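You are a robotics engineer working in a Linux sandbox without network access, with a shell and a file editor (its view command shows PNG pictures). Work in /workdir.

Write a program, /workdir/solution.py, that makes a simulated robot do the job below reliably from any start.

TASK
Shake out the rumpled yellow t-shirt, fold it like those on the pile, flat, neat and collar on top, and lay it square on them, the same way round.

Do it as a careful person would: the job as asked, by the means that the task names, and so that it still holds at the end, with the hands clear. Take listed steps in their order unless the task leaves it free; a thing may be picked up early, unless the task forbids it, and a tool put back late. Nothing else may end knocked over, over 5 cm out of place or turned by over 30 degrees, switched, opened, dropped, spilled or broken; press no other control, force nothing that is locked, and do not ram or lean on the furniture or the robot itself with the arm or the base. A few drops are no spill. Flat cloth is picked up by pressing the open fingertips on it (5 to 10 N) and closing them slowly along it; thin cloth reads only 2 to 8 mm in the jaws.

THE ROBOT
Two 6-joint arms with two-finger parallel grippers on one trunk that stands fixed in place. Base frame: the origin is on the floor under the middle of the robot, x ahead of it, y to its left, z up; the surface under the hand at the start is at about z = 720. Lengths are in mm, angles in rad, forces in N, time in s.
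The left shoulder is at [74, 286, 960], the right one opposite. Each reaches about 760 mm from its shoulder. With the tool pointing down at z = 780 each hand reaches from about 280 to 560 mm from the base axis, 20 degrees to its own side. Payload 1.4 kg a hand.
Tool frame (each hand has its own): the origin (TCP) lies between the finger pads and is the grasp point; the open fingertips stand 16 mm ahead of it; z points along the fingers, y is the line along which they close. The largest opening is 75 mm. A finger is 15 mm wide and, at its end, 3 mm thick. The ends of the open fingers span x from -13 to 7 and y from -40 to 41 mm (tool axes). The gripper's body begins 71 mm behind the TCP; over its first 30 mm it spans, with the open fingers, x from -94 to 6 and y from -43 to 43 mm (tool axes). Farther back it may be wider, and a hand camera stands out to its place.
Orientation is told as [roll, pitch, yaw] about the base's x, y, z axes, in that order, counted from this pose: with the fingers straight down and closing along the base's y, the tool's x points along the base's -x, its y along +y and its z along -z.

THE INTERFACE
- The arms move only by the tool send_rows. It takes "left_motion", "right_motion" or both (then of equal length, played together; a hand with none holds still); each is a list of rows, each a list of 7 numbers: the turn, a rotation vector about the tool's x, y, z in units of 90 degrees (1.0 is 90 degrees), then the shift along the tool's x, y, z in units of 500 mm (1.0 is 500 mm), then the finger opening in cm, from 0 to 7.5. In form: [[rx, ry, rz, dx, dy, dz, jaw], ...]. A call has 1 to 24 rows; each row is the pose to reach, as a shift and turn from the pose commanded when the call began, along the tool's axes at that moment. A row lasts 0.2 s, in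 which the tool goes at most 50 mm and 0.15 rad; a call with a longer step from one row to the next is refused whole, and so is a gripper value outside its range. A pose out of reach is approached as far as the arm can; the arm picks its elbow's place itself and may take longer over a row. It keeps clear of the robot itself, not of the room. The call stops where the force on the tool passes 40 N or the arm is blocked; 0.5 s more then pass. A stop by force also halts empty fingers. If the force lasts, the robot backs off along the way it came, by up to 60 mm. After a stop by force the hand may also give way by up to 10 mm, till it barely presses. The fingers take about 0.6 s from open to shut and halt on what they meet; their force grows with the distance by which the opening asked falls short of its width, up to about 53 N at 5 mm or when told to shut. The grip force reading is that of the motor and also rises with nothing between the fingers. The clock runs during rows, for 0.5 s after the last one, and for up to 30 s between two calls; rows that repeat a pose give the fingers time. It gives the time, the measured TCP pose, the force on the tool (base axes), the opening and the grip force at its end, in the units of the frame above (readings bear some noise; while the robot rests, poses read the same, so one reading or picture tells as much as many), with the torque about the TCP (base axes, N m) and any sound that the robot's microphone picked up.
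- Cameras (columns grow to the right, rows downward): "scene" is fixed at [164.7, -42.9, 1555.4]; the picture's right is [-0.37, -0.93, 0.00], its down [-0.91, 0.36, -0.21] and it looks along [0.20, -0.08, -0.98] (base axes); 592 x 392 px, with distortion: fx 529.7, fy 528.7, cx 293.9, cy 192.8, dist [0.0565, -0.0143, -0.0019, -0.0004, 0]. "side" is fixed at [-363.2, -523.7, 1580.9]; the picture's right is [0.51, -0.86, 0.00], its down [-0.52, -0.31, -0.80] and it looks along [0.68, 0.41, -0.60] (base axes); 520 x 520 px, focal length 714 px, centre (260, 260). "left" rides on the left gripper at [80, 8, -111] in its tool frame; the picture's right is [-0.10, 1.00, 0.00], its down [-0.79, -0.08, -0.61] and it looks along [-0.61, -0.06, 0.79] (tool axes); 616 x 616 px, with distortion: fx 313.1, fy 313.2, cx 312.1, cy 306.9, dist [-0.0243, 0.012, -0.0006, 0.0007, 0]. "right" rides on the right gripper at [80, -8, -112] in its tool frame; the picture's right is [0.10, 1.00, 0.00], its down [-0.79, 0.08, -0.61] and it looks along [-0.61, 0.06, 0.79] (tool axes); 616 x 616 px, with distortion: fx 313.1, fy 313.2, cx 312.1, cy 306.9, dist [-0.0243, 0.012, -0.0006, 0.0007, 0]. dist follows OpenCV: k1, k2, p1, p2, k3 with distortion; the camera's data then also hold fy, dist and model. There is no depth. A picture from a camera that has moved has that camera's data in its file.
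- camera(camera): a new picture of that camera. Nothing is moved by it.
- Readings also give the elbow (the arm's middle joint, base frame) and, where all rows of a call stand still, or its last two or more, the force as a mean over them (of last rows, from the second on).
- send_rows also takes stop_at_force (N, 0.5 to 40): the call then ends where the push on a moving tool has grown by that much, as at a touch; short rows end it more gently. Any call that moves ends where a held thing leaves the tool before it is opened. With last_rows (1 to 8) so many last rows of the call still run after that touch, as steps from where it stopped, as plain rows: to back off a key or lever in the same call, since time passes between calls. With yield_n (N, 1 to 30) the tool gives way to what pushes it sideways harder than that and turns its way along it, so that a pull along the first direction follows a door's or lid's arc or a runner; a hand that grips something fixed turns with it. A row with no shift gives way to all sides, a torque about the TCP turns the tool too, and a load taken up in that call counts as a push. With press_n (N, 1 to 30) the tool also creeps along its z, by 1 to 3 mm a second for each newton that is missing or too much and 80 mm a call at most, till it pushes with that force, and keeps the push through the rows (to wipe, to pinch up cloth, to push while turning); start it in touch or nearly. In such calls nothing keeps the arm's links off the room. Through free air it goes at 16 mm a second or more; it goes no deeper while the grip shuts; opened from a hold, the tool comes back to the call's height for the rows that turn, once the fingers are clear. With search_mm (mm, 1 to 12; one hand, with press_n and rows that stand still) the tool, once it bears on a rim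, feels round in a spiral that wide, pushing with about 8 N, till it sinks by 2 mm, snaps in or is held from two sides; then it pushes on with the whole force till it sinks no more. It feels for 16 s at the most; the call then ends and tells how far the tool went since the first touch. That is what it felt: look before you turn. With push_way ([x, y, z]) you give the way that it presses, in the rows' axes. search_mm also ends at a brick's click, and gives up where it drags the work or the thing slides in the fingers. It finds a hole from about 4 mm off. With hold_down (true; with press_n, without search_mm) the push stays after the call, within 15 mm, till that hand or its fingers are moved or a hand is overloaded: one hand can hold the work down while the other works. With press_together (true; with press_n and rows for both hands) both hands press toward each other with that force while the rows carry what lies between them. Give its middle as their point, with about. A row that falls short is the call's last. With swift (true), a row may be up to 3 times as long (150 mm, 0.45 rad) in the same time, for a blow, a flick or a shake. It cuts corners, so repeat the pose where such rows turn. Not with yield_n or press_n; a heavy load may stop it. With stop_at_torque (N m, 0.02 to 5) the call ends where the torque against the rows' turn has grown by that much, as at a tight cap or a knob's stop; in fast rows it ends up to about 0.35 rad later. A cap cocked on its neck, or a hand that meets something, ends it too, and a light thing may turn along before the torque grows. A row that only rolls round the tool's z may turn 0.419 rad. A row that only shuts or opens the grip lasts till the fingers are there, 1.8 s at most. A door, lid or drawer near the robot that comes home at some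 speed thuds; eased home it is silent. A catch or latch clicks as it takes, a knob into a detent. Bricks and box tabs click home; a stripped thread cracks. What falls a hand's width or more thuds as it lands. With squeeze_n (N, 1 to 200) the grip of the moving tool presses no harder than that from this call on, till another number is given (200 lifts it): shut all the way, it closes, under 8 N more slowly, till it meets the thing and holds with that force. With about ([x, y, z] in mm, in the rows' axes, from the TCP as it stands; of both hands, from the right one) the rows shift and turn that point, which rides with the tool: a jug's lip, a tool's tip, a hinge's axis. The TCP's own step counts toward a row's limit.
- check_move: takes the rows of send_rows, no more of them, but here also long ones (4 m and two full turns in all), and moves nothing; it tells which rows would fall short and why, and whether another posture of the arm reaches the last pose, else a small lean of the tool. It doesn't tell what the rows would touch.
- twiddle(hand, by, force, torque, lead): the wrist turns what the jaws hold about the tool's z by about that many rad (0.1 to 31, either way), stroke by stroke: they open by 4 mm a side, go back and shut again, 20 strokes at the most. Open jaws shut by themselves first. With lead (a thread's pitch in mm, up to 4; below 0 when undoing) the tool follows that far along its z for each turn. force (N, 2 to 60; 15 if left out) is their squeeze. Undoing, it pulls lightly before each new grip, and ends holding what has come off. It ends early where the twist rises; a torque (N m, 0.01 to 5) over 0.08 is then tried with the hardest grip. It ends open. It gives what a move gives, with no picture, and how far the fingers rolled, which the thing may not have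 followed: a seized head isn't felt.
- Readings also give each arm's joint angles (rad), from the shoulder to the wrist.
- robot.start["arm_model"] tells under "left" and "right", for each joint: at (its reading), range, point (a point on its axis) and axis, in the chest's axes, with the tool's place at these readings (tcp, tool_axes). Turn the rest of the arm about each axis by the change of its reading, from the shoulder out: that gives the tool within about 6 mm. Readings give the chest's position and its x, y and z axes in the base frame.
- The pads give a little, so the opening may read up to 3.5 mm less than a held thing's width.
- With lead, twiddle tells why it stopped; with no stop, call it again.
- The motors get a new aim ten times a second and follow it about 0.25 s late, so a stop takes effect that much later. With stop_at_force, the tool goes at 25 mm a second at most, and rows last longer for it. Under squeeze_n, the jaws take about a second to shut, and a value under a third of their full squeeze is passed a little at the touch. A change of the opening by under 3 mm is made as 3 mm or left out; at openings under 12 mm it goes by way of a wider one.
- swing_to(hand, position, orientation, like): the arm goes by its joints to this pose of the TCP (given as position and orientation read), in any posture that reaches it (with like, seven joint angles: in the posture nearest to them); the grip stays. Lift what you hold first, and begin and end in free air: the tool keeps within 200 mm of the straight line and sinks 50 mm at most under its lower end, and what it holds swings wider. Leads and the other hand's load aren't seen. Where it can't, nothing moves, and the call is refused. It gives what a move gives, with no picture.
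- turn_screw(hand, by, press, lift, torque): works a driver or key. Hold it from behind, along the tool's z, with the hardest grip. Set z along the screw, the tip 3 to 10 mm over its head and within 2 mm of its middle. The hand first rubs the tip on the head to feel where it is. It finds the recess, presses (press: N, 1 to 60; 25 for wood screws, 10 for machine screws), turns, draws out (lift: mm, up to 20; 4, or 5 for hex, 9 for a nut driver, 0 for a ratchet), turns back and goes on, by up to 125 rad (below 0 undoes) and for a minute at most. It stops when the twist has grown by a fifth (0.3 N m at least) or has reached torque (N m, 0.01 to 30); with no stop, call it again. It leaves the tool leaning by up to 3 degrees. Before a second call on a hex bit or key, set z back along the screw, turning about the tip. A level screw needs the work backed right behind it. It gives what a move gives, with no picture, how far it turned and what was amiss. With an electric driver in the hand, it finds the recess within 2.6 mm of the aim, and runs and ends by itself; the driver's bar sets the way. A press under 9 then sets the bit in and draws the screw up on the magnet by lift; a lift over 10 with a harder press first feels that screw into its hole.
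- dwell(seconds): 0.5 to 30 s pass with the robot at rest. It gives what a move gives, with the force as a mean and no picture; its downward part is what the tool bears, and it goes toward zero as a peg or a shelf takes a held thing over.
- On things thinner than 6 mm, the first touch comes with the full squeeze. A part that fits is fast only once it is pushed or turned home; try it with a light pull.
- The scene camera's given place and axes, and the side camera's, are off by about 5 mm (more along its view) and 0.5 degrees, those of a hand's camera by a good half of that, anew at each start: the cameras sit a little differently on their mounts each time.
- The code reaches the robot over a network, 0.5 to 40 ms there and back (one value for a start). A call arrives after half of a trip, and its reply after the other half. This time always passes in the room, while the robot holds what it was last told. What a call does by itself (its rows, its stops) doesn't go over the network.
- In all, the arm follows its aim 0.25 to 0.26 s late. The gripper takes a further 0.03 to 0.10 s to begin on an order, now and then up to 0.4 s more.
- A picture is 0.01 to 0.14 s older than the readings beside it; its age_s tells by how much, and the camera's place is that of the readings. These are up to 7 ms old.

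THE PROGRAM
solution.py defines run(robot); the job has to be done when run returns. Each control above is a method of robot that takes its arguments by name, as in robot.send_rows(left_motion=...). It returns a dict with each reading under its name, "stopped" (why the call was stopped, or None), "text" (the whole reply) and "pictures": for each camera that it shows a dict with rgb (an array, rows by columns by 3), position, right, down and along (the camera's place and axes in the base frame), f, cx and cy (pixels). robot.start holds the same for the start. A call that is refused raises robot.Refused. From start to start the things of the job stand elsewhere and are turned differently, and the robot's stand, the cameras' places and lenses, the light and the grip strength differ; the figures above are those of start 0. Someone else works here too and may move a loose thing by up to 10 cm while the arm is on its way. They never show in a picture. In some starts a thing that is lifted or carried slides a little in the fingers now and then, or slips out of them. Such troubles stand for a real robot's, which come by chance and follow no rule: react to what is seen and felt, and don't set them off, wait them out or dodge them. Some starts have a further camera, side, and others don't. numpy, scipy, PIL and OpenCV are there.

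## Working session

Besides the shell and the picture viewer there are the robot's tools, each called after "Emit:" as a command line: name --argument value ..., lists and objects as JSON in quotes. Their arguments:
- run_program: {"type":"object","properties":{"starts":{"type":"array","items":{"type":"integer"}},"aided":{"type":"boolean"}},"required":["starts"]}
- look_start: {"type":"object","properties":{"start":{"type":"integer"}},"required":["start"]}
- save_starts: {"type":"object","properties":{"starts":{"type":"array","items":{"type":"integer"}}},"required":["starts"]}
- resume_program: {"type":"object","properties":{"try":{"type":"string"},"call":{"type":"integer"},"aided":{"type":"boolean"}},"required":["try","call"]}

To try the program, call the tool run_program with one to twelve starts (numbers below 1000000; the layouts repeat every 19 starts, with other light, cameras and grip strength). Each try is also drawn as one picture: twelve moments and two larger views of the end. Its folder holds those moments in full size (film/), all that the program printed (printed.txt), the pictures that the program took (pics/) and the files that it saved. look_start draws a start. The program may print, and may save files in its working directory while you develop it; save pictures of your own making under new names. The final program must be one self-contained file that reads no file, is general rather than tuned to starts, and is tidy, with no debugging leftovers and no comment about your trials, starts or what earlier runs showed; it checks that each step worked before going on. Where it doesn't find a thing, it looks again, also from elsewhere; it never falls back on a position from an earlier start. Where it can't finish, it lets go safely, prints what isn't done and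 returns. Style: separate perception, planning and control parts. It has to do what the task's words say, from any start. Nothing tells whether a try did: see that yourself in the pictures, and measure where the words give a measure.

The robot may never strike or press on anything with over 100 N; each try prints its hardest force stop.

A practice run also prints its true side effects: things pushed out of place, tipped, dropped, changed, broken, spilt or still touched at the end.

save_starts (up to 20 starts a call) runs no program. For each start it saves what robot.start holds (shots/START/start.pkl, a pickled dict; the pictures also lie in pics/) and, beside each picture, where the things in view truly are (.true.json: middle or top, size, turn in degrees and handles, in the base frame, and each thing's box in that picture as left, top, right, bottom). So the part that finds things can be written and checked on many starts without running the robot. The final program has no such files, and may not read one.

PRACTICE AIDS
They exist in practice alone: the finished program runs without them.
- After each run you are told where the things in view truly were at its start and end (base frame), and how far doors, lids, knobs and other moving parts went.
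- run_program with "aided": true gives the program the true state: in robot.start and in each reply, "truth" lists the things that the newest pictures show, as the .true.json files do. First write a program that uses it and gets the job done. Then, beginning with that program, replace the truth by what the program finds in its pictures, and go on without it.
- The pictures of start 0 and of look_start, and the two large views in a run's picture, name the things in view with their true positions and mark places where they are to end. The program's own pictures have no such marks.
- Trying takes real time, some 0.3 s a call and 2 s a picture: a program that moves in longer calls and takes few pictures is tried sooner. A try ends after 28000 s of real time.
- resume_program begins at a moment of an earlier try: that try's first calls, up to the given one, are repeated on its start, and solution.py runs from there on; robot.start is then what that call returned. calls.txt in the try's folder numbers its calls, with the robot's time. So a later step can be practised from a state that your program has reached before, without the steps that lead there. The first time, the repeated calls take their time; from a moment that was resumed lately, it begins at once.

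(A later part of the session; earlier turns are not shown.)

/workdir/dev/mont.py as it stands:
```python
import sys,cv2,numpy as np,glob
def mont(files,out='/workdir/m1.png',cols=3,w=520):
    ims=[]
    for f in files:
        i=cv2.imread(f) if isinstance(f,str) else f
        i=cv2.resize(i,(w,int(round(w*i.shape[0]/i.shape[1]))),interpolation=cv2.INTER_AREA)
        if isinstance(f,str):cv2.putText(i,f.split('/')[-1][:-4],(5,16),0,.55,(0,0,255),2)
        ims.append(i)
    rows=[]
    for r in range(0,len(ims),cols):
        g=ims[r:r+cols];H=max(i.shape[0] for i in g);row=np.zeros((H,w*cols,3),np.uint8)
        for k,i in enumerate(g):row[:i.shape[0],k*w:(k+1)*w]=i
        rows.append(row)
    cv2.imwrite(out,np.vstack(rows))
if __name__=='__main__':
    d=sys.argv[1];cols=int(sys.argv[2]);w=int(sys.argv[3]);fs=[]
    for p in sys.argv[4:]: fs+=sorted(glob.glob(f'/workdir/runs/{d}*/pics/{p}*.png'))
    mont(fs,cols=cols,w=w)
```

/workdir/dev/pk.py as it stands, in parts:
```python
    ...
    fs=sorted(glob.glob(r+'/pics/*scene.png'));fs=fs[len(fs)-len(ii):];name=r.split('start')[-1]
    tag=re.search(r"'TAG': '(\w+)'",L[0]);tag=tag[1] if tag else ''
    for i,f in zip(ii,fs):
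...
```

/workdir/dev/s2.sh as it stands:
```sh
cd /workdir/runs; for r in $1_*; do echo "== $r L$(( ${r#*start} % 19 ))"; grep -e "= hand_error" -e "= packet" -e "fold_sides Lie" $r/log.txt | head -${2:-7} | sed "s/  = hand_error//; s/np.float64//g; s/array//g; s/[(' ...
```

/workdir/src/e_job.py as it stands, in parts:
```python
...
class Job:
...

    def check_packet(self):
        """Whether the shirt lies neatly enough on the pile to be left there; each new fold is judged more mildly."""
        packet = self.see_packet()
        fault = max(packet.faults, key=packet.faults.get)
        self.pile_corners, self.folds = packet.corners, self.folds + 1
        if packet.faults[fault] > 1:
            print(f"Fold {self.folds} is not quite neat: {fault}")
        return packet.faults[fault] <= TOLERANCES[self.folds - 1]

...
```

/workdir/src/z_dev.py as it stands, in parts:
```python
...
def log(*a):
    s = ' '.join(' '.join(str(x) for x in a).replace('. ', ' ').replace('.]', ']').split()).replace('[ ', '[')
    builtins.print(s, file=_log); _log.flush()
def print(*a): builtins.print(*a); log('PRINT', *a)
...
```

View /workdir/m2.png

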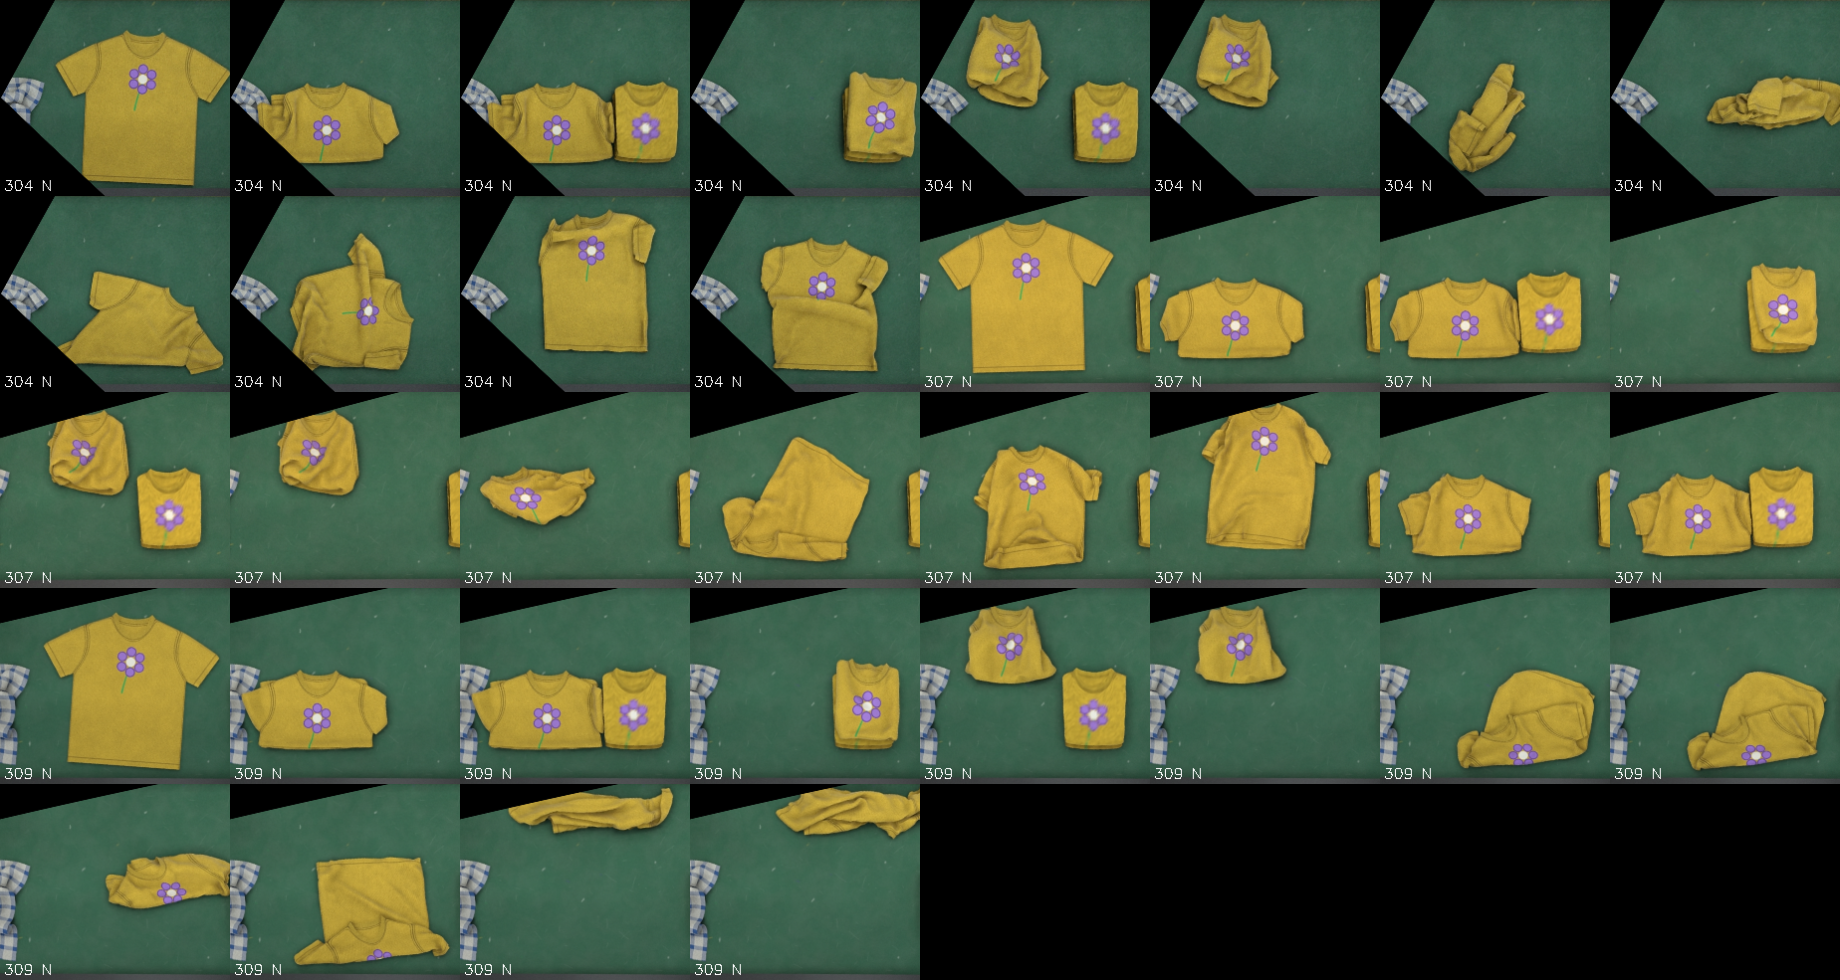

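View /workdir/m1.png

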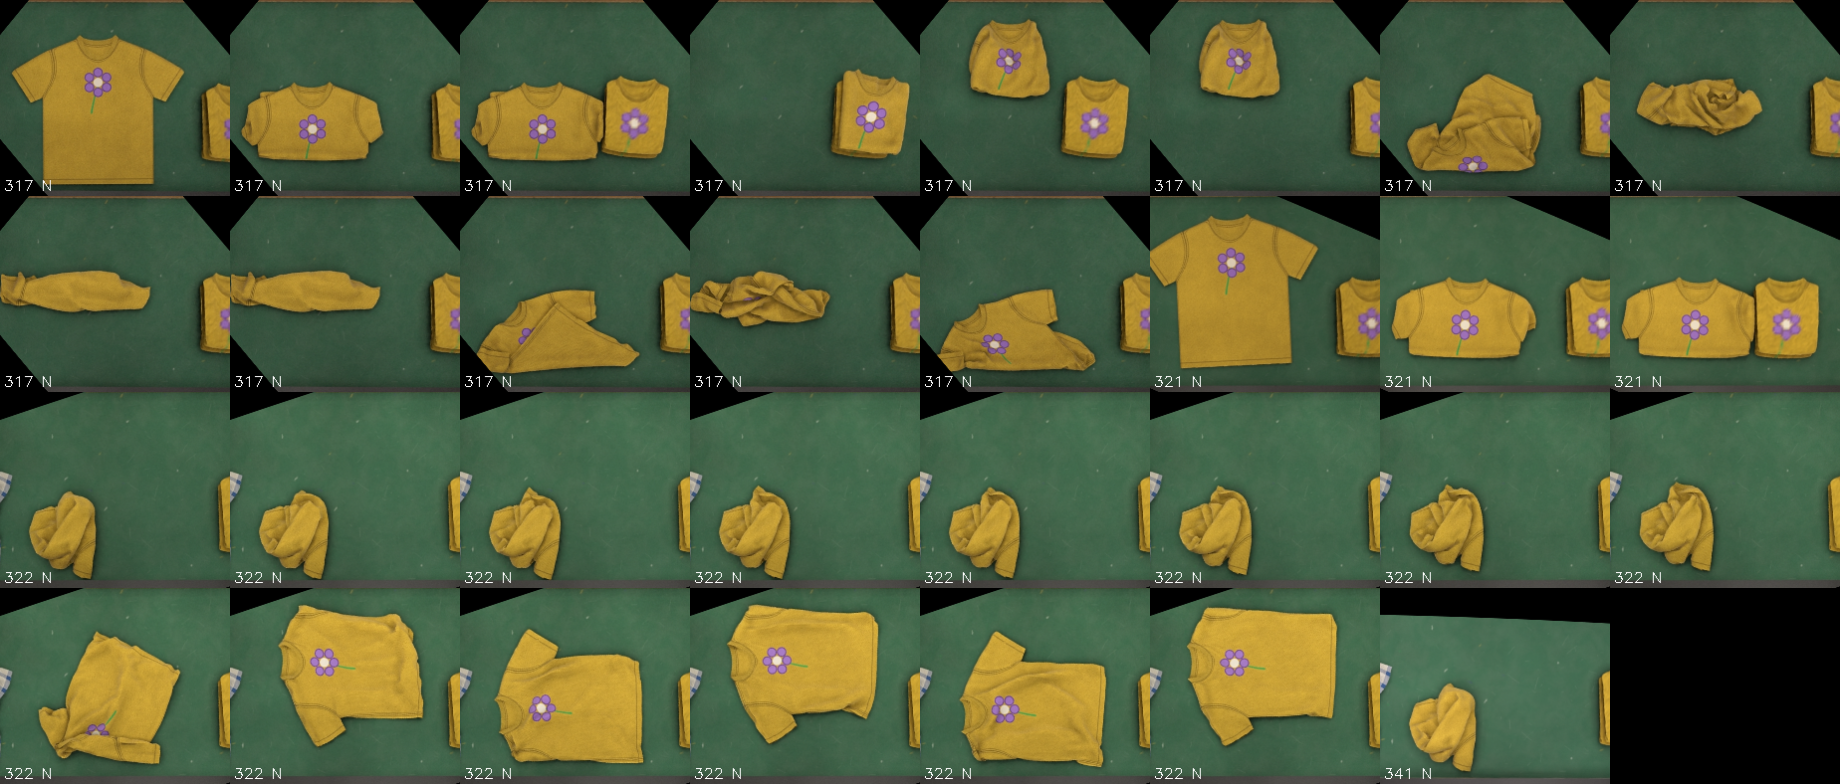

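```bash
cd /workdir/dev; python3 st.py '031_*' 6 300 H; ./s2.sh 031 5; for s in 333 331; do sed -n '/shake_and_halve/,/see_shirt/p' ../runs/031_start$s/log.txt | cut -c1-330; done
```

```text
> 4 shake_and_halve Lie0 F(165,7,4.4) e0 m0.000 fl[305 -1] real 8
PIC 6 right shake_and_halve [[401,25,722],728,[[159,177,722],[181,-156,722],[532,-219,723],[499,285,723]],[604,38,722]] [[371,-388,751],-89] [[369,-385,730],-91]
= hand_error (array([-11., -5]), np.float64(-3.3), array([-0.3, -2.1]))
PIC 9 left shake_and_halve [[401,25,722],728,[[159,177,722],[181,-156,722],[532,-219,723],[499,285,723]],[604,38,722]] [[371,-388,751],-89] [[369,-385,730],-91]
= hand_error (array([-10., 15]), np.float64(2.5), array([6.4, -3.9]))
PIC 10 scene shake_and_halve [[401,25,722],728,[[159,177,722],[181,-156,722],[532,-219,723],[499,285,723]],[604,38,722]] [[371,-388,751],-89] [[369,-385,730],-91]
= has_moved False
[13] t=18 press |l [371 165 727] y-86 l[0 -0] d[2 -0 3] F[-1 0 6] w44.8 0
[15] t=25 rose |l [369 167 739] y-86 l[0 -0] d[1 1 -0] F[-1 -0 0] w3.5 19
[18] t=31 press |r [391 -117 722] y94 l[-0 -0] d[1 1 -2] F[-2 -2 7] w45.1 0
[20] t=38 rose |r [392 -118 731] y94 l[-0 -0] d[2 -0 0] F[0 0 -1] w3.5 18
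[21] t=43 mv |l [642 241 998] y-90 l[-26 0] d[2 -4 8] F[-5 -0 -2] w3.5 18 |r [637 -45 989] y90 l[-42 -22] d[-3 0 -1] F[-1 0 -1] w3.5 18
[22] t=47 mv |l [277 243 740] y-90 l[0 -0] d[5 -2 2] F[1 -0 2] w3.5 18 |r [273 -45 739] y90 l[-0 -0] d[1 -0 1] F[1 1 0] w3.5 18
> 24 see_shirt real 514
> 4 shake_and_halve Lie0 F(234,-67,-2.5) e0 m0.000 fl[309 2] real 8
PIC 6 right shake_and_halve [[466,-85,722],728,[[238,86,722],[231,-246,722],[575,-340,723],[587,164,723]],[669,-90,722]] [[421,-488,751],-89] [[419,-485,730],-91]
= hand_error (array([-1., 8]), np.float64(1.1), array([0 , -2.4]))
PIC 9 left shake_and_halve [[466,-85,722],728,[[238,86,722],[231,-246,722],[575,-340,723],[587,164,723]],[669,-90,722]] [[421,-488,751],-89] [[419,-485,730],-91]
= hand_error (array([-13., 28]), np.float64(1.4), array([0.4, -2.2]))
PIC 10 scene shake_and_halve [[466,-85,722],728,[[238,86,722],[231,-246,722],[575,-340,723],[587,164,723]],[669,-90,722]] [[421,-488,751],-89] [[419,-485,730],-91]
= has_moved False
[13] t=18 press |l [457 67 725] y-92 l[0 0] d[3 1 1] F[-1 2 5] w44.9 0
[15] t=21 rose |l [457 69 729] y-92 l[0 0] d[3 3 -0] F[2 -1 0] w2.9 60
[18] t=27 press |r [445 -217 723] y88 l[0 -0] d[3 1 -1] F[-2 -1 6] w44.9 0
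[20] t=30 rose |r [447 -218 731] y88 l[0 -0] d[5 -0 0] F[0 1 -0] w3.2 49
[21] t=35 mv |l [639 204 993] y-90 l[-34 8] d[-1 -1 3] F[-5 2 -2] w2.6 60 |r [636 -81 988] y90 l[-36 -20] d[-4 4 -2] F[-3 -1 -1] w3.2 49
[22] t=39 mv |l [282 202 742] y-90 l[0 0] d[7 -3 4] F[2 -1 -1] w2.6 60 |r [279 -84 740] y90 l[-0 0] d[3 1 2] F[2 1 -1] w3.2 49
> 24 see_shirt real 528bash: ./s2.sh: Permission denied
```

View /workdir/m1.png

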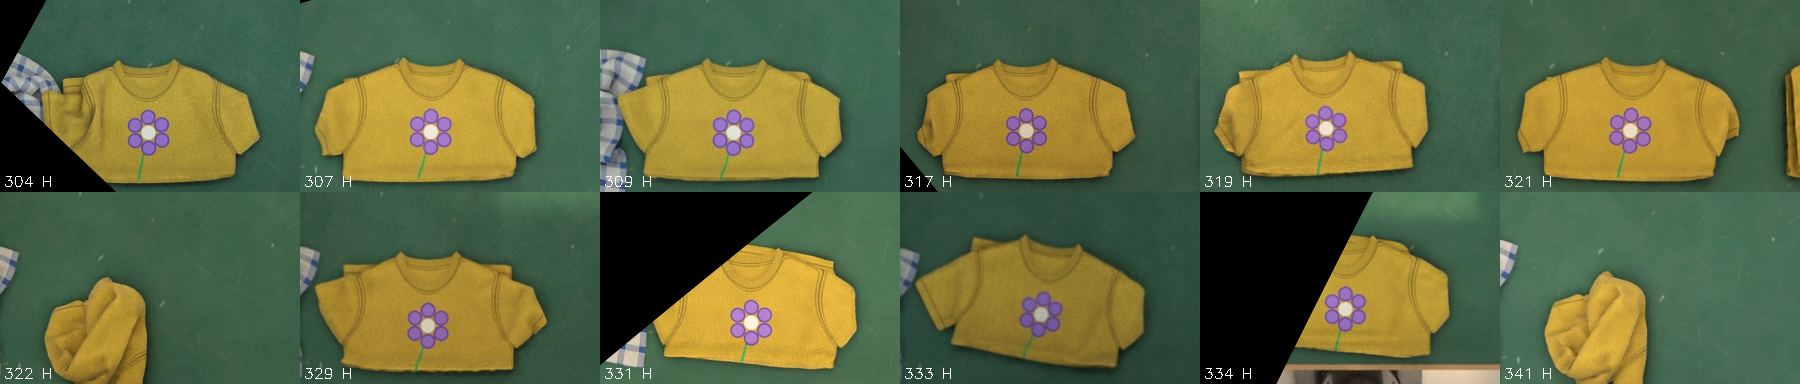

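```bash
cd /workdir/runs; ls 031_start333/film 031_start333/pics | head -70 | tr '\n' ' '; for r in 0*_start*; do s=${r#*start}; if [ $((s % 19)) = 10 ] && [ -f $r/log.txt ]; then echo $r $(grep -h -m1 "read_lie Lie1" $r/log.txt); fi; done; for L in 8 11; do for r in 0*_start*; do s=${r#*start}; if [ $((s % 19)) = $L ] && [ -f $r/log.txt ]; then echo L$L $r $(grep -h -m1 "read_lie Lie1" $r/log.txt); fi; done; done; bash ../dev/s2.sh 031 6
```

```text
031_start333/film: 00_0s.png 01_15s.png 02_29s.png 03_52s.png 04_66s.png 05_78s.png 06_86s.png 07_96s.png 08_111s.png 09_127s.png 10_141s.png 11_149s.png  031_start333/pics: 000_left.json 000_left.png 000_right.json 000_right.png 000_scene.json 000_scene.png 000_side.json 000_side.png 003_right.json 003_right.png 004_scene.json 004_scene.png 006_right.json 006_right.png 010_left.json 010_left.png 011_scene.json 011_scene.png 031_scene.json 031_scene.png 033_right.json 033_right.png 036_right.json 036_right.png 045_right.json 045_right.png 054_right.json 054_right.png 057_scene.json 057_scene.png 059_left.json 059_left.png 063_right.json 063_right.png 064_scene.json 064_scene.png 080_scene.json 080_scene.png 081_side.json 081_side.png 083_scene.json 083_scene.png 084_side.json 084_side.png 093_right.json 093_right.png 095_scene.json 095_scene.png 096_side.json 096_side.png 098_right.json 098_right.png 107_right.json 107_right.png 116_right.json 013_start10
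014_start10
015_start124
016_start143
020_start162 = read_lie Lie1 F(91,91,-9.0) e208 m0.007 fl[311 -0]
022_start181 = read_lie Lie1 F(89,76,-4.3) e210 m0.009 fl[305 1]
024_start200 = read_lie Lie1 F(92,90,-7.6) e213 m0.006 fl[309 4]
026_start219 = read_lie Lie1 F(101,85,-7.6) e209 m0.011 fl[309 -1]
028_start238 = read_lie Lie1 F(95,76,-5.9) e197 m0.005 fl[311 0]
029_start257 = read_lie Lie1 F(64,138,-9.9) e215 m0.016 fl[307 -1]
030_start295
030_start314
031_start333 = read_lie Lie1 F(66,133,-9.8) e215 m0.008 fl[302 -4]
L8 013_start8
L8 014_start8
L8 020_start160 = read_lie Lie1 F(73,63,-0.5) e210 m0.005 fl[309 -0]
L8 022_start179 = read_lie Lie1 F(75,60,-0.2) e209 m0.007 fl[309 0]
L8 031_start331 = read_lie Lie1 F(52,81,-5.1) e218 m0.013 fl[297 4]
L11 015_start125 = read_lie Lie1 F(235,90,-1.2) [112 100] m0.009 fl[308 -1]
L11 016_start144 = read_lie Lie1 F(221,101,-1.3) [103 88] m0.007 fl[308 1]
L11 020_start163 = read_lie Lie1 F(80,58,0.7) e213 m0.003 fl[309 -3]
L11 022_start182 = read_lie Lie1 F(87,65,-1.0) e197 m0.006 fl[311 -2]
L11 031_start334 = read_lie Lie1 F(74,93,-5.2) e219 m0.009 fl[302 4]
== 031_start304 L0
 [2., 3], 0.4, [-1.7, 0.3]; [-2., 17], 5.4, [-0.4, 1.6]; Lie1 F36,57,2.3 e210 m0.007 fl[307 -5] ; [-15., 7], 4.9, [-3.5, 1.5]; [1., 7], 1.0, [-1 , 1.4];= packet F366,-193,-4.1 {over: 0.41, some: 0.67, coll: 0.64, bulg: 0.18, crea: 0.62};
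== 031_start307 L3
 [13., 8], 2.9, [1 , -0.5]; [16., 11], -2.0, [-1.6, -1.3]; Lie1 F39,102,0.6 e211 m0.007 fl[306 -7] ; [5., 19], -2.7, [-4 , -0.1]; [7., 7], 2.6, [0.3, 1.8];= packet F386,-162,0.2 {over: 0.57, some: 0.89, coll: 0.27, bulg: 0.5, crea: 1.0};
== 031_start309 L5
 [2., -6], 1.3, [-1.3, 0.9]; [7., 7], -2.1, [1.2, -0.6]; Lie1 F37,97,0.0 e216 m0.003 fl[306 -5] ; [-0., 8], -2.1, [-0.2, -1.2]; [3., -1], 1.5, [1 , 0.5];= packet F376,-162,-0.2 {over: 0.46, some: 0.76, coll: 0.31, bulg: 0.36, crea: 0.55};
== 031_start317 L13
 [-2., -6], -4.9, [-2.5, 1.9]; [-1., -6], -2.5, [-1.7, -2.2]; Lie1 F39,112,-0.0 e215 m0.011 fl[308 -5] ; [0., 7], -3.5, [-2.8, -0.3]; [2., -1], -4.5, [-0.5, 1.2];= packet F382,-160,-0.2 {over: 0.29, some: 0.79, coll: 0.42, bulg: -0.15, crea: 0.51};
== 031_start319 L15
 [5., -15], 1.4, [1.8, 5.4]; [-0., 7], -0.7, [2.1, -1.9]; Lie1 F48,98,2.6 e216 m0.005 fl[303 -4] ; [-3., 14], -1.7, [1.9, -1.8]; None;= packet F408,-150,-1.1 {over: 1.25, some: 0.61, coll: 0.41, bulg: -0.16, crea: 0.56};
== 031_start321 L17
 [0., 1], 0.6, [-1.7, 0.2]; [-3., -0], -0.9, [1.8, -1.6]; Lie1 F39,107,-0.6 e211 m0.011 fl[308 -5] ; [-0., 13], -2.0, [-0.2, -1.3]; [-1., -0], 0.6, [-2.2, 1.5];= packet F366,-153,0.3 {over: 0.5, some: 0.82, coll: 0.65, bulg: 0.14, crea: 0.5};
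== 031_start322 L18
 [6., 1], 3.3, [2.8, 0.5]; [-2., 5], 1.7, [0.5, -3.1]; [4., 3], 3.5, [1.3, 1.4]; [-3., 13], 1.4, [0.9, 1.1]; [2., 2], 3.7, [0.9, 1.2]; [1., 10], 1.8, [1.6, 0 ];
== 031_start329 L6
 [-7., 0], -3.8, [-1.8, -2 ]; [-4., -6], 2.3, [-5 , 1.3]; Lie1 F35,106,-0.0 e218 m0.008 fl[306 -3] ; [-8., -5], 1.5, [-4.9, 3.8]; [11., 10], -2.8, [-2.6, -4.4];= packet F368,-175,-4.5 {over: 0.18, some: 0.48, coll: 0.66, bulg: 0.71, crea: 1.22};
== 031_start331 L8
 [-1., 8], 1.1, [0 , -2.4]; [-13., 28], 1.4, [0.4, -2.2]; Lie1 F52,89,-5.7 e217 m0.017 fl[298 -1] ; [2., 20], 0.5, [2.5, 4.5]; [3., -2], -2.2, [2.9, 5.6];= packet F419,-209,-0.8 {over: 0.51, some: 0.38, coll: 0.26, bulg: 0.34, crea: 0.59};
== 031_start333 L10
 [-11., -5], -3.3, [-0.3, -2.1]; [-10., 15], 2.5, [6.4, -3.9]; Lie1 F66,137,-9.9 e216 m0.010 fl[303 -7] ; [4., 21], 1.8, [5.8, -5.5]; [7., 3], -2.9, [2.9, -1.3];= packet F388,-183,-3.9 {over: 0.48, some: 1.02, coll: 0.22, bulg: 1.2, crea: 1.03};
== 031_start334 L11
 [1., -2], -8.0, [-0.6, 0.1]; [-19., 1], 6.2, [-0.8, 1 ]; Lie1 F73,95,-4.7 e220 m0.010 fl[303 0] ; [5., -2], 4.6, [-3.6, -0.8]; None;= packet F464,-212,-4.2 {over: -0.1, some: 0.31, coll: 0.32, bulg: 0.39, crea: 1.11};
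== 031_start341 L18
 [18., -1], 3.4, [2.5, 0.4]; [14., -2], 2.8, [0.3, -3.4];
```

View /workdir/runs/031_start333/film.png

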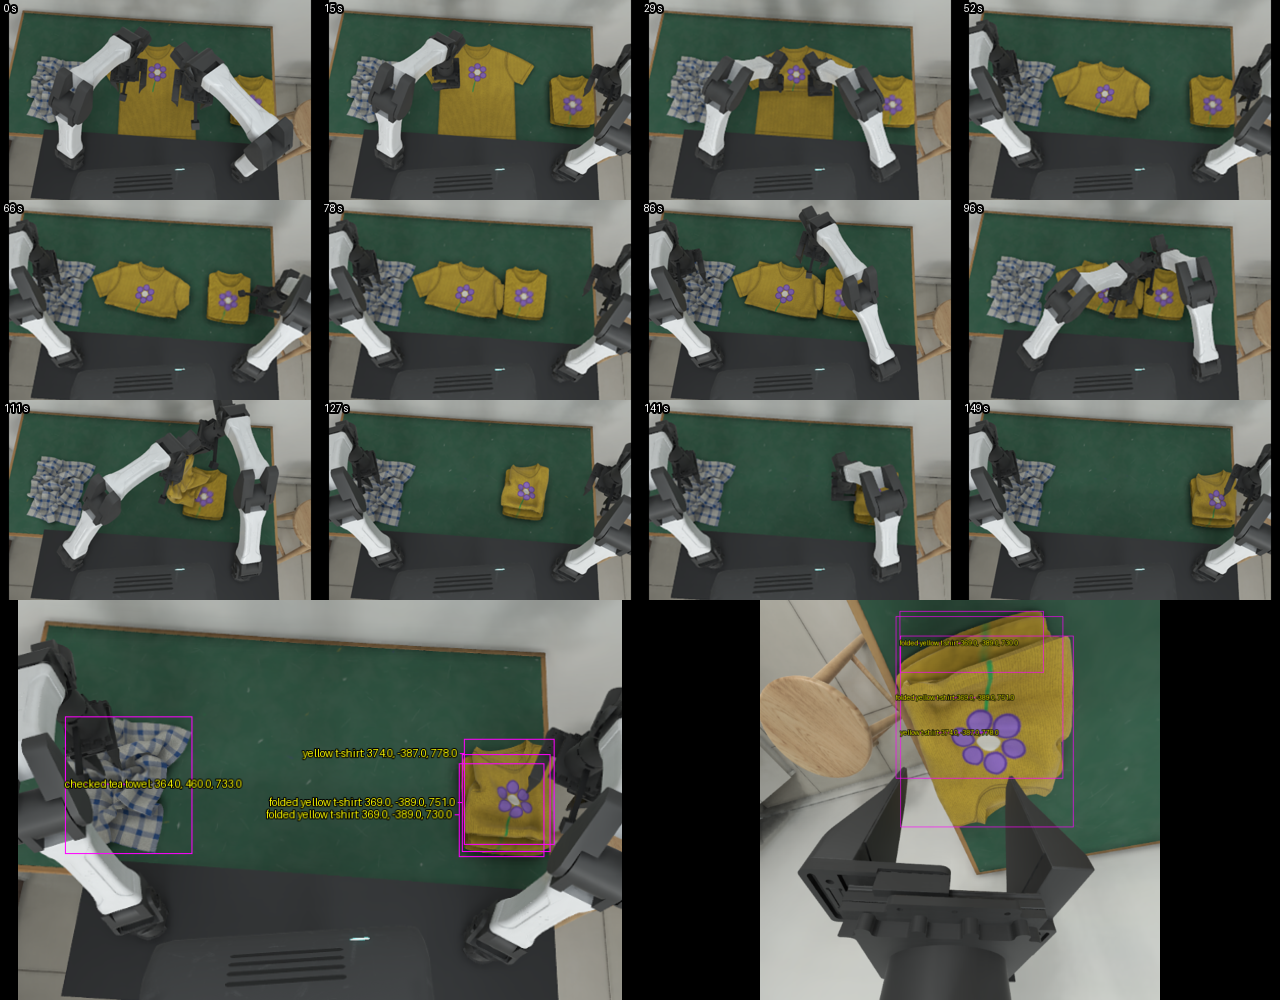

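```bash
cd /workdir/runs; for r in 020_start162 022_start181 024_start200 026_start219 028_start238 029_start257 031_start331 031_start334; do echo $r $(ls $r/film | head -6| tr '\n' ' ') "|" $(sed -n '/shake_and_halve/,/see_shirt/p' $r/log.txt | grep " mv " | awk '{print $2}' | tr '\n' ' '); done; sed -n '/shake_and_halve/,/read_lie/p' 029_start257/log.txt | cut -c1-300;  grep -A1 "see_shirt" 031_start333/log.txt | cut -c1-250 | head
```

```text
020_start162 00_0s.png 01_7s.png 02_23s.png 03_38s.png 04_44s.png 05_54s.png | t=30 t=33
022_start181 00_0s.png 01_3s.png 02_7s.png 03_12s.png 04_22s.png 05_27s.png | t=37 t=40
024_start200 00_0s.png 01_7s.png 02_24s.png 03_41s.png 04_56s.png 05_67s.png | t=33 t=36
026_start219 00_0s.png 01_7s.png 02_21s.png 03_34s.png 04_44s.png 05_55s.png | t=26 t=29
028_start238 00_0s.png 01_7s.png 02_21s.png 03_33s.png 04_48s.png 05_58s.png | t=40 t=43
029_start257 00_0s.png 01_7s.png 02_21s.png 03_37s.png 04_45s.png 05_60s.png | t=37 t=40
031_start331 00_0s.png 01_15s.png 02_26s.png 03_44s.png 04_63s.png 05_75s.png | t=35 t=39
031_start334 00_0s.png 01_15s.png 02_29s.png 03_49s.png 04_69s.png 05_80s.png | t=40 t=44
> 4 shake_and_halve Lie0 F(171,5,4.2) e0 m0.000 fl[309 -0] real 7
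PIC 6 scene shake_and_halve [[401,25,722],728,[[159,177,722],[181,-156,722],[532,-219,723],[499,284,723]],[604,38,722]] [[371,-388,751],-89] [[369,-385,730],-91]
= has_moved False
[8] t=9 press |l [374 158 725] y-86 l[-0 0] d[2 -1 1] F[-1 0 6] w44.8 0
[10] t=12 rose |l [373 162 736] y-86 l[-0 0] d[1 2 0] F[-0 -0 -1] w0.0 46
[14] t=16 press |l [375 154 725] y-86 l[0 -0] d[2 -1 1] F[-1 0 7] w45.1 0
[16] t=22 rose |l [376 155 736] y-86 l[0 -0] d[3 1 0] F[1 -0 0] w5.6 7
[19] t=28 press |r [393 -118 722] y94 l[-0 -0] d[1 1 -2] F[-2 -1 7] w45.1 0
[21] t=31 rose |r [395 -119 732] y94 l[-0 -0] d[2 0 0] F[0 1 -1] w2.8 60
[22] t=37 mv |l [642 239 995] y-90 l[-30 8] d[2 -2 5] F[-4 0 -3] w5.6 6 |r [636 -40 989] y90 l[-40 -20] d[-4 1 -1] F[2 2 0] w2.8 60
[23] t=40 mv |l [275 238 738] y-90 l[-0 -0] d[3 -3 0] F[1 1 -1] w5.6 6 |r [275 -40 739] y90 l[-0 -0] d[3 1 1] F[1 1 -1] w2.8 60
> 25 see_shirt real 617
PIC 26 scene see_shirt [[377,82,727],747,[[511,202,722],[411,-57,721],[374,-66,721],[391,258,721]],[490,73,726]] [[371,-388,751],-89] [[369,-385,730],-91]
= read_lie Lie1 F(64,138,-9.9) e215 m0.016 fl[307 -1]
> 3 see_shirt real 6
PIC 4 scene see_shirt [[401,25,722],728,[[159,177,722],[181,-156,722],[532,-219,723],[499,285,723]],[604,38,722]] [[371,-388,751],-89] [[369,-385,730],-91]
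= read_lie Lie0 F(165,7,4.4) e0 m0.000 fl[305 -1]
--
> 24 see_shirt real 514
PIC 25 scene see_shirt [[383,77,727],749,[[514,207,722],[431,-70,722],[375,-83,721],[440,313,721]],[500,58,723]] [[371,-388,751],-89] [[369,-385,730],-91]
= read_lie Lie1 F(66,133,-9.8) e215 m0.008 fl[302 -4]
--
> 45 see_shirt real 581
PIC 47 scene see_shirt [[383,78,727],761,[[514,207,722],[432,-69,722],[372,-67,721],[440,313,721]],[500,58,723]] [[392,-183,751],-94] [[389,-187,730],-94]
```

```bash
cd /workdir/dev; cat > tr.py <<'E'
import glob,re,sys,ast,numpy as np
# tr.py run : truth of halved lie and of packet in the pile's frame
def parse(l):
    parts=re.findall(r'\[\[.*?\](?= \[\[|$)',l[l.index('[['):].strip())
    return [ast.literal_eval(p) for p in parts]
for r in sorted(glob.glob('/workdir/runs/'+sys.argv[1]),key=lambda r:(r.split('_start')[0],int(r.split('start')[-1]))):
    L=open(r+'/log.txt').read().split('\n');s=int(r.split('start')[-1]);tag=re.search(r"'TAG': '(\w+)'",L[0]);tag=tag[1] if tag else ''
    o=f'{s} L{s%19:<2} {tag:2}'
    for i,l in enumerate(L):
        if l.startswith('PIC') and ' scene ' in l and 'Lie1' in L[i+1]:
            try:
                sh=parse(l)[0];c=np.array(sh[2])[:,:2];n=np.array(sh[3])[:2];a=np.radians(float(re.search(r'F\(.*?,.*?,(.*?)\)',L[i+1])[1]))
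                R=np.array([[np.cos(a),np.sin(a)],[-np.sin(a),np.cos(a)]]);q=(c-n)@R.T
                o+=f' H yaw{np.degrees(a):+.0f} hem {q[0,0]:+.0f},{q[1,0]:+.0f} v{(q[0,1]+q[1,1])/2:+.0f} e{re.search(r" e(\d+)",L[i+1])[1]}'
            except Exception as e: pass
            break
    for l in L:
        if l.startswith('PIC') and ' scene ' in l and ('check_packet' in l or 'patted' in l):
            try: sh,p=parse(l)[:2]
            except Exception: continue
            a=np.radians(p[1]+90);R=np.array([[np.cos(a),np.sin(a)],[-np.sin(a),np.cos(a)]]);f=lambda x:((np.array(x)[...,:2]-p[0][:2])@R.T).round().astype(int).tolist()
            o+=f' | c{f(sh[0])} z{sh[1]} neck{f(sh[3])} {f(sh[2])}'.replace(', ',',')
    print(o)
E
python3 --version; sed -i 's|e{re.search(r" e(\\d+)",L\[i+1\])\[1\]}|e{L[i+1].split(" e")[1][:3]}|' tr.py; python3 tr.py '02[89]_*'; python3 tr.py '031_*'
```

```text
Python 3.13.15
229 L1  F1 H yaw+3 hem -22,-36 v+14 e214 | c[-16,0] z811 neck[93,-2] [[63,-2],[64,4],[-12,53],[31,0]]
230 L2  F2 H yaw+0 hem -43,-51 v+2 e204 | c[-27,1] z799 neck[99,-12] [[23,3],[26,33],[6,50],[4,-28]]
231 L3  F1 H yaw-1 hem -69,-60 v+3 e206 | c[-16,-11] z798 neck[104,0] [[57,21],[60,-35],[17,39],[19,-30]]
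232 L4  F2 H yaw-1 hem -31,-67 v+24 e213 | c[-14,6] z806 neck[97,-7] [[62,20],[67,2],[1,59],[22,-1]]
234 L6  N1 H yaw-4 hem -80,-100 v+11 e196 | c[-61,-1] z822 neck[95,-15] [[-79,-40],[-189,81],[-41,42],[57,-4]]
238 L10 N1 H yaw-6 hem -45,-66 v+1 e197 | c[-17,33] z805 neck[105,14] [[30,79],[21,73],[37,63],[30,14]]
241 L13 F1 H yaw-1 hem -66,-71 v+3 e211 | c[-22,-9] z825 neck[78,13] [[56,32],[48,0],[-10,41],[5,-9]]
243 L15 N1 H yaw+1 hem -21,-45 v+16 e217 | c[-18,6] z815 neck[80,47] [[49,3],[72,-48],[54,7],[-30,-10]]
244 L16 F1 H yaw-0 hem -34,-60 v+2 e206 | c[-16,-6] z807 neck[103,0] [[69,15],[52,4],[-3,55],[16,-22]]
245 L17 N1 H yaw+0 hem -57,-89 v+15 e194 | c[-5,15] z818 neck[107,20] [[75,1],[48,18],[14,30],[62,9]]
248 L1  F2 H yaw+0 hem -51,-76 v+25 e203 | c[-25,16] z797 neck[100,-17] [[34,41],[31,14],[-6,83],[8,23]]
260 L13 F2 H yaw-1 hem -63,-69 v+23 e199 | c[-37,-1] z812 neck[102,-25] [[-42,-29],[-14,46],[-6,27],[12,6]]
249 L2  A  H yaw+2 hem -27,-16 v-4 e215 | c[-13,-4] z804 neck[97,12] [[57,-22],[89,-28],[14,30],[-3,-34]]
250 L3  A  H yaw+2 hem -20,-21 v+4 e214 | c[-12,-7] z808 neck[106,-5] [[65,0],[83,-12],[-1,39],[17,-42]]
251 L4  B  H yaw-1 hem -60,-90 v+22 e197 | c[-18,10] z800 neck[107,1] [[50,28],[53,10],[8,70],[32,-23]]
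252 L5  B  H yaw+1 hem -26,-59 v+30 e211 | c[-7,7] z800 neck[108,7] [[76,32],[59,-25],[13,66],[41,4]]
253 L6  A  H yaw+3 hem -102,-65 v+14 e205 | c[-18,-14] z812 neck[106,-16] [[65,0],[36,-12],[-52,9],[73,-39]]
254 L7  B  H yaw-0 hem -41,-85 v+18 e203 | c[-16,0] z804 neck[106,11] [[75,24],[38,11],[-24,55],[42,-23]]
257 L10 A  H yaw-10 hem -1,-55 v-5 e215 | c[1,24] z815 neck[101,24] [[93,61],[87,16],[50,73],[31,-9]]
262 L15 A  H yaw+4 hem -9,+3 v+22 e220 | c[-20,20] z807 neck[100,22] [[1,-9],[-6,76],[23,55],[-12,-7]]
263 L16 A  H yaw-1 hem -43,-71 v-7 e205 | c[-17,-1] z802 neck[107,17] [[50,13],[51,-9],[16,49],[7,-51]]
264 L17 B  H yaw-0 hem -18,-55 v+14 e209 | c[-13,7] z808 neck[99,8] [[66,8],[80,9],[1,60],[25,-2]]
267 L1  B  H yaw+1 hem -27,-51 v+27 e210 | c[-19,7] z803 neck[97,-4] [[67,17],[65,12],[-25,69],[34,-16]]
279 L13 B  H yaw-0 hem -16,-39 v-10 e216 | c[-20,-3] z801 neck[96,-7] [[66,33],[67,-1],[0,44],[16,-15]]
304 L0  R  H yaw+2 hem -22,-68 v+18 e212 | c[-1,-4] z799 neck[112,-14] [[91,-5],[54,-31],[3,32],[60,20]]
307 L3  R  H yaw+0 hem -26,-52 v+27 e211 | c[3,-15] z811 neck[111,-5] [[115,-21],[58,-62],[-3,14],[74,-25]] | c[-17,3] z803 neck[99,34] [[19,-17],[48,-59],[44,7],[5,1]]
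309 L5  R  H yaw+0 hem -21,-29 v+11 e217 | c[0,-8] z806 neck[112,-14] [[97,-13],[81,-16],[-4,35],[65,-16]]
317 L13 R  H yaw-0 hem -21,-42 v+4 e216 | c[-8,-11] z806 neck[106,-15] [[89,-7],[70,-26],[5,24],[55,-25]]
319 L15 P  H yaw+3 hem -20,-14 v+2 e216 | c[2,-10] z802 neck[113,6] [[85,-23],[101,-66],[29,3],[23,5]] | c[1,-10] z793 neck[113,5] [[85,-23],[101,-66],[29,3],[23,5]]
321 L17 P  H yaw-1 hem -24,-38 v+9 e213 | c[-2,-7] z801 neck[109,2] [[90,-22],[71,-12],[-4,25],[77,-12]] | c[-2,-7] z796 neck[109,2] [[90,-22],[71,-12],[-4,24],[77,-12]]
322 L18 A 
329 L6  A  H yaw-0 hem -12,-13 v+3 e219 | c[-22,-15] z812 neck[91,-10] [[67,-27],[68,-37],[-15,4],[1,-10]]
331 L8  A  H yaw-5 hem +22,-18 v-7 e218 | c[8,1] z797 neck[107,12] [[128,32],[98,19],[29,52],[37,49]]
333 L10 A  H yaw-10 hem -12,-46 v+6 e215 | c[5,3] z817 neck[106,8] [[68,-14],[99,-21],[55,36],[67,38]]
334 L11 A  H yaw-5 hem +16,-55 v-2 e219 | c[-8,3] z802 neck[94,11] [[109,21],[49,-23],[21,30],[16,62]]
341 L18 A 
```

```bash
cd /workdir/dev; python3 pk.py '029_*' 6 300; cp ../m1.png ../m2.png; python3 pk.py '031_*' 6 300; python3 -c "
import cv2,numpy as np
a,b=cv2.imread('/workdir/m2.png'),cv2.imread('/workdir/m1.png');cv2.imwrite('/workdir/m1.png',np.vstack([a,b]))"
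```

```text
(no output)
```

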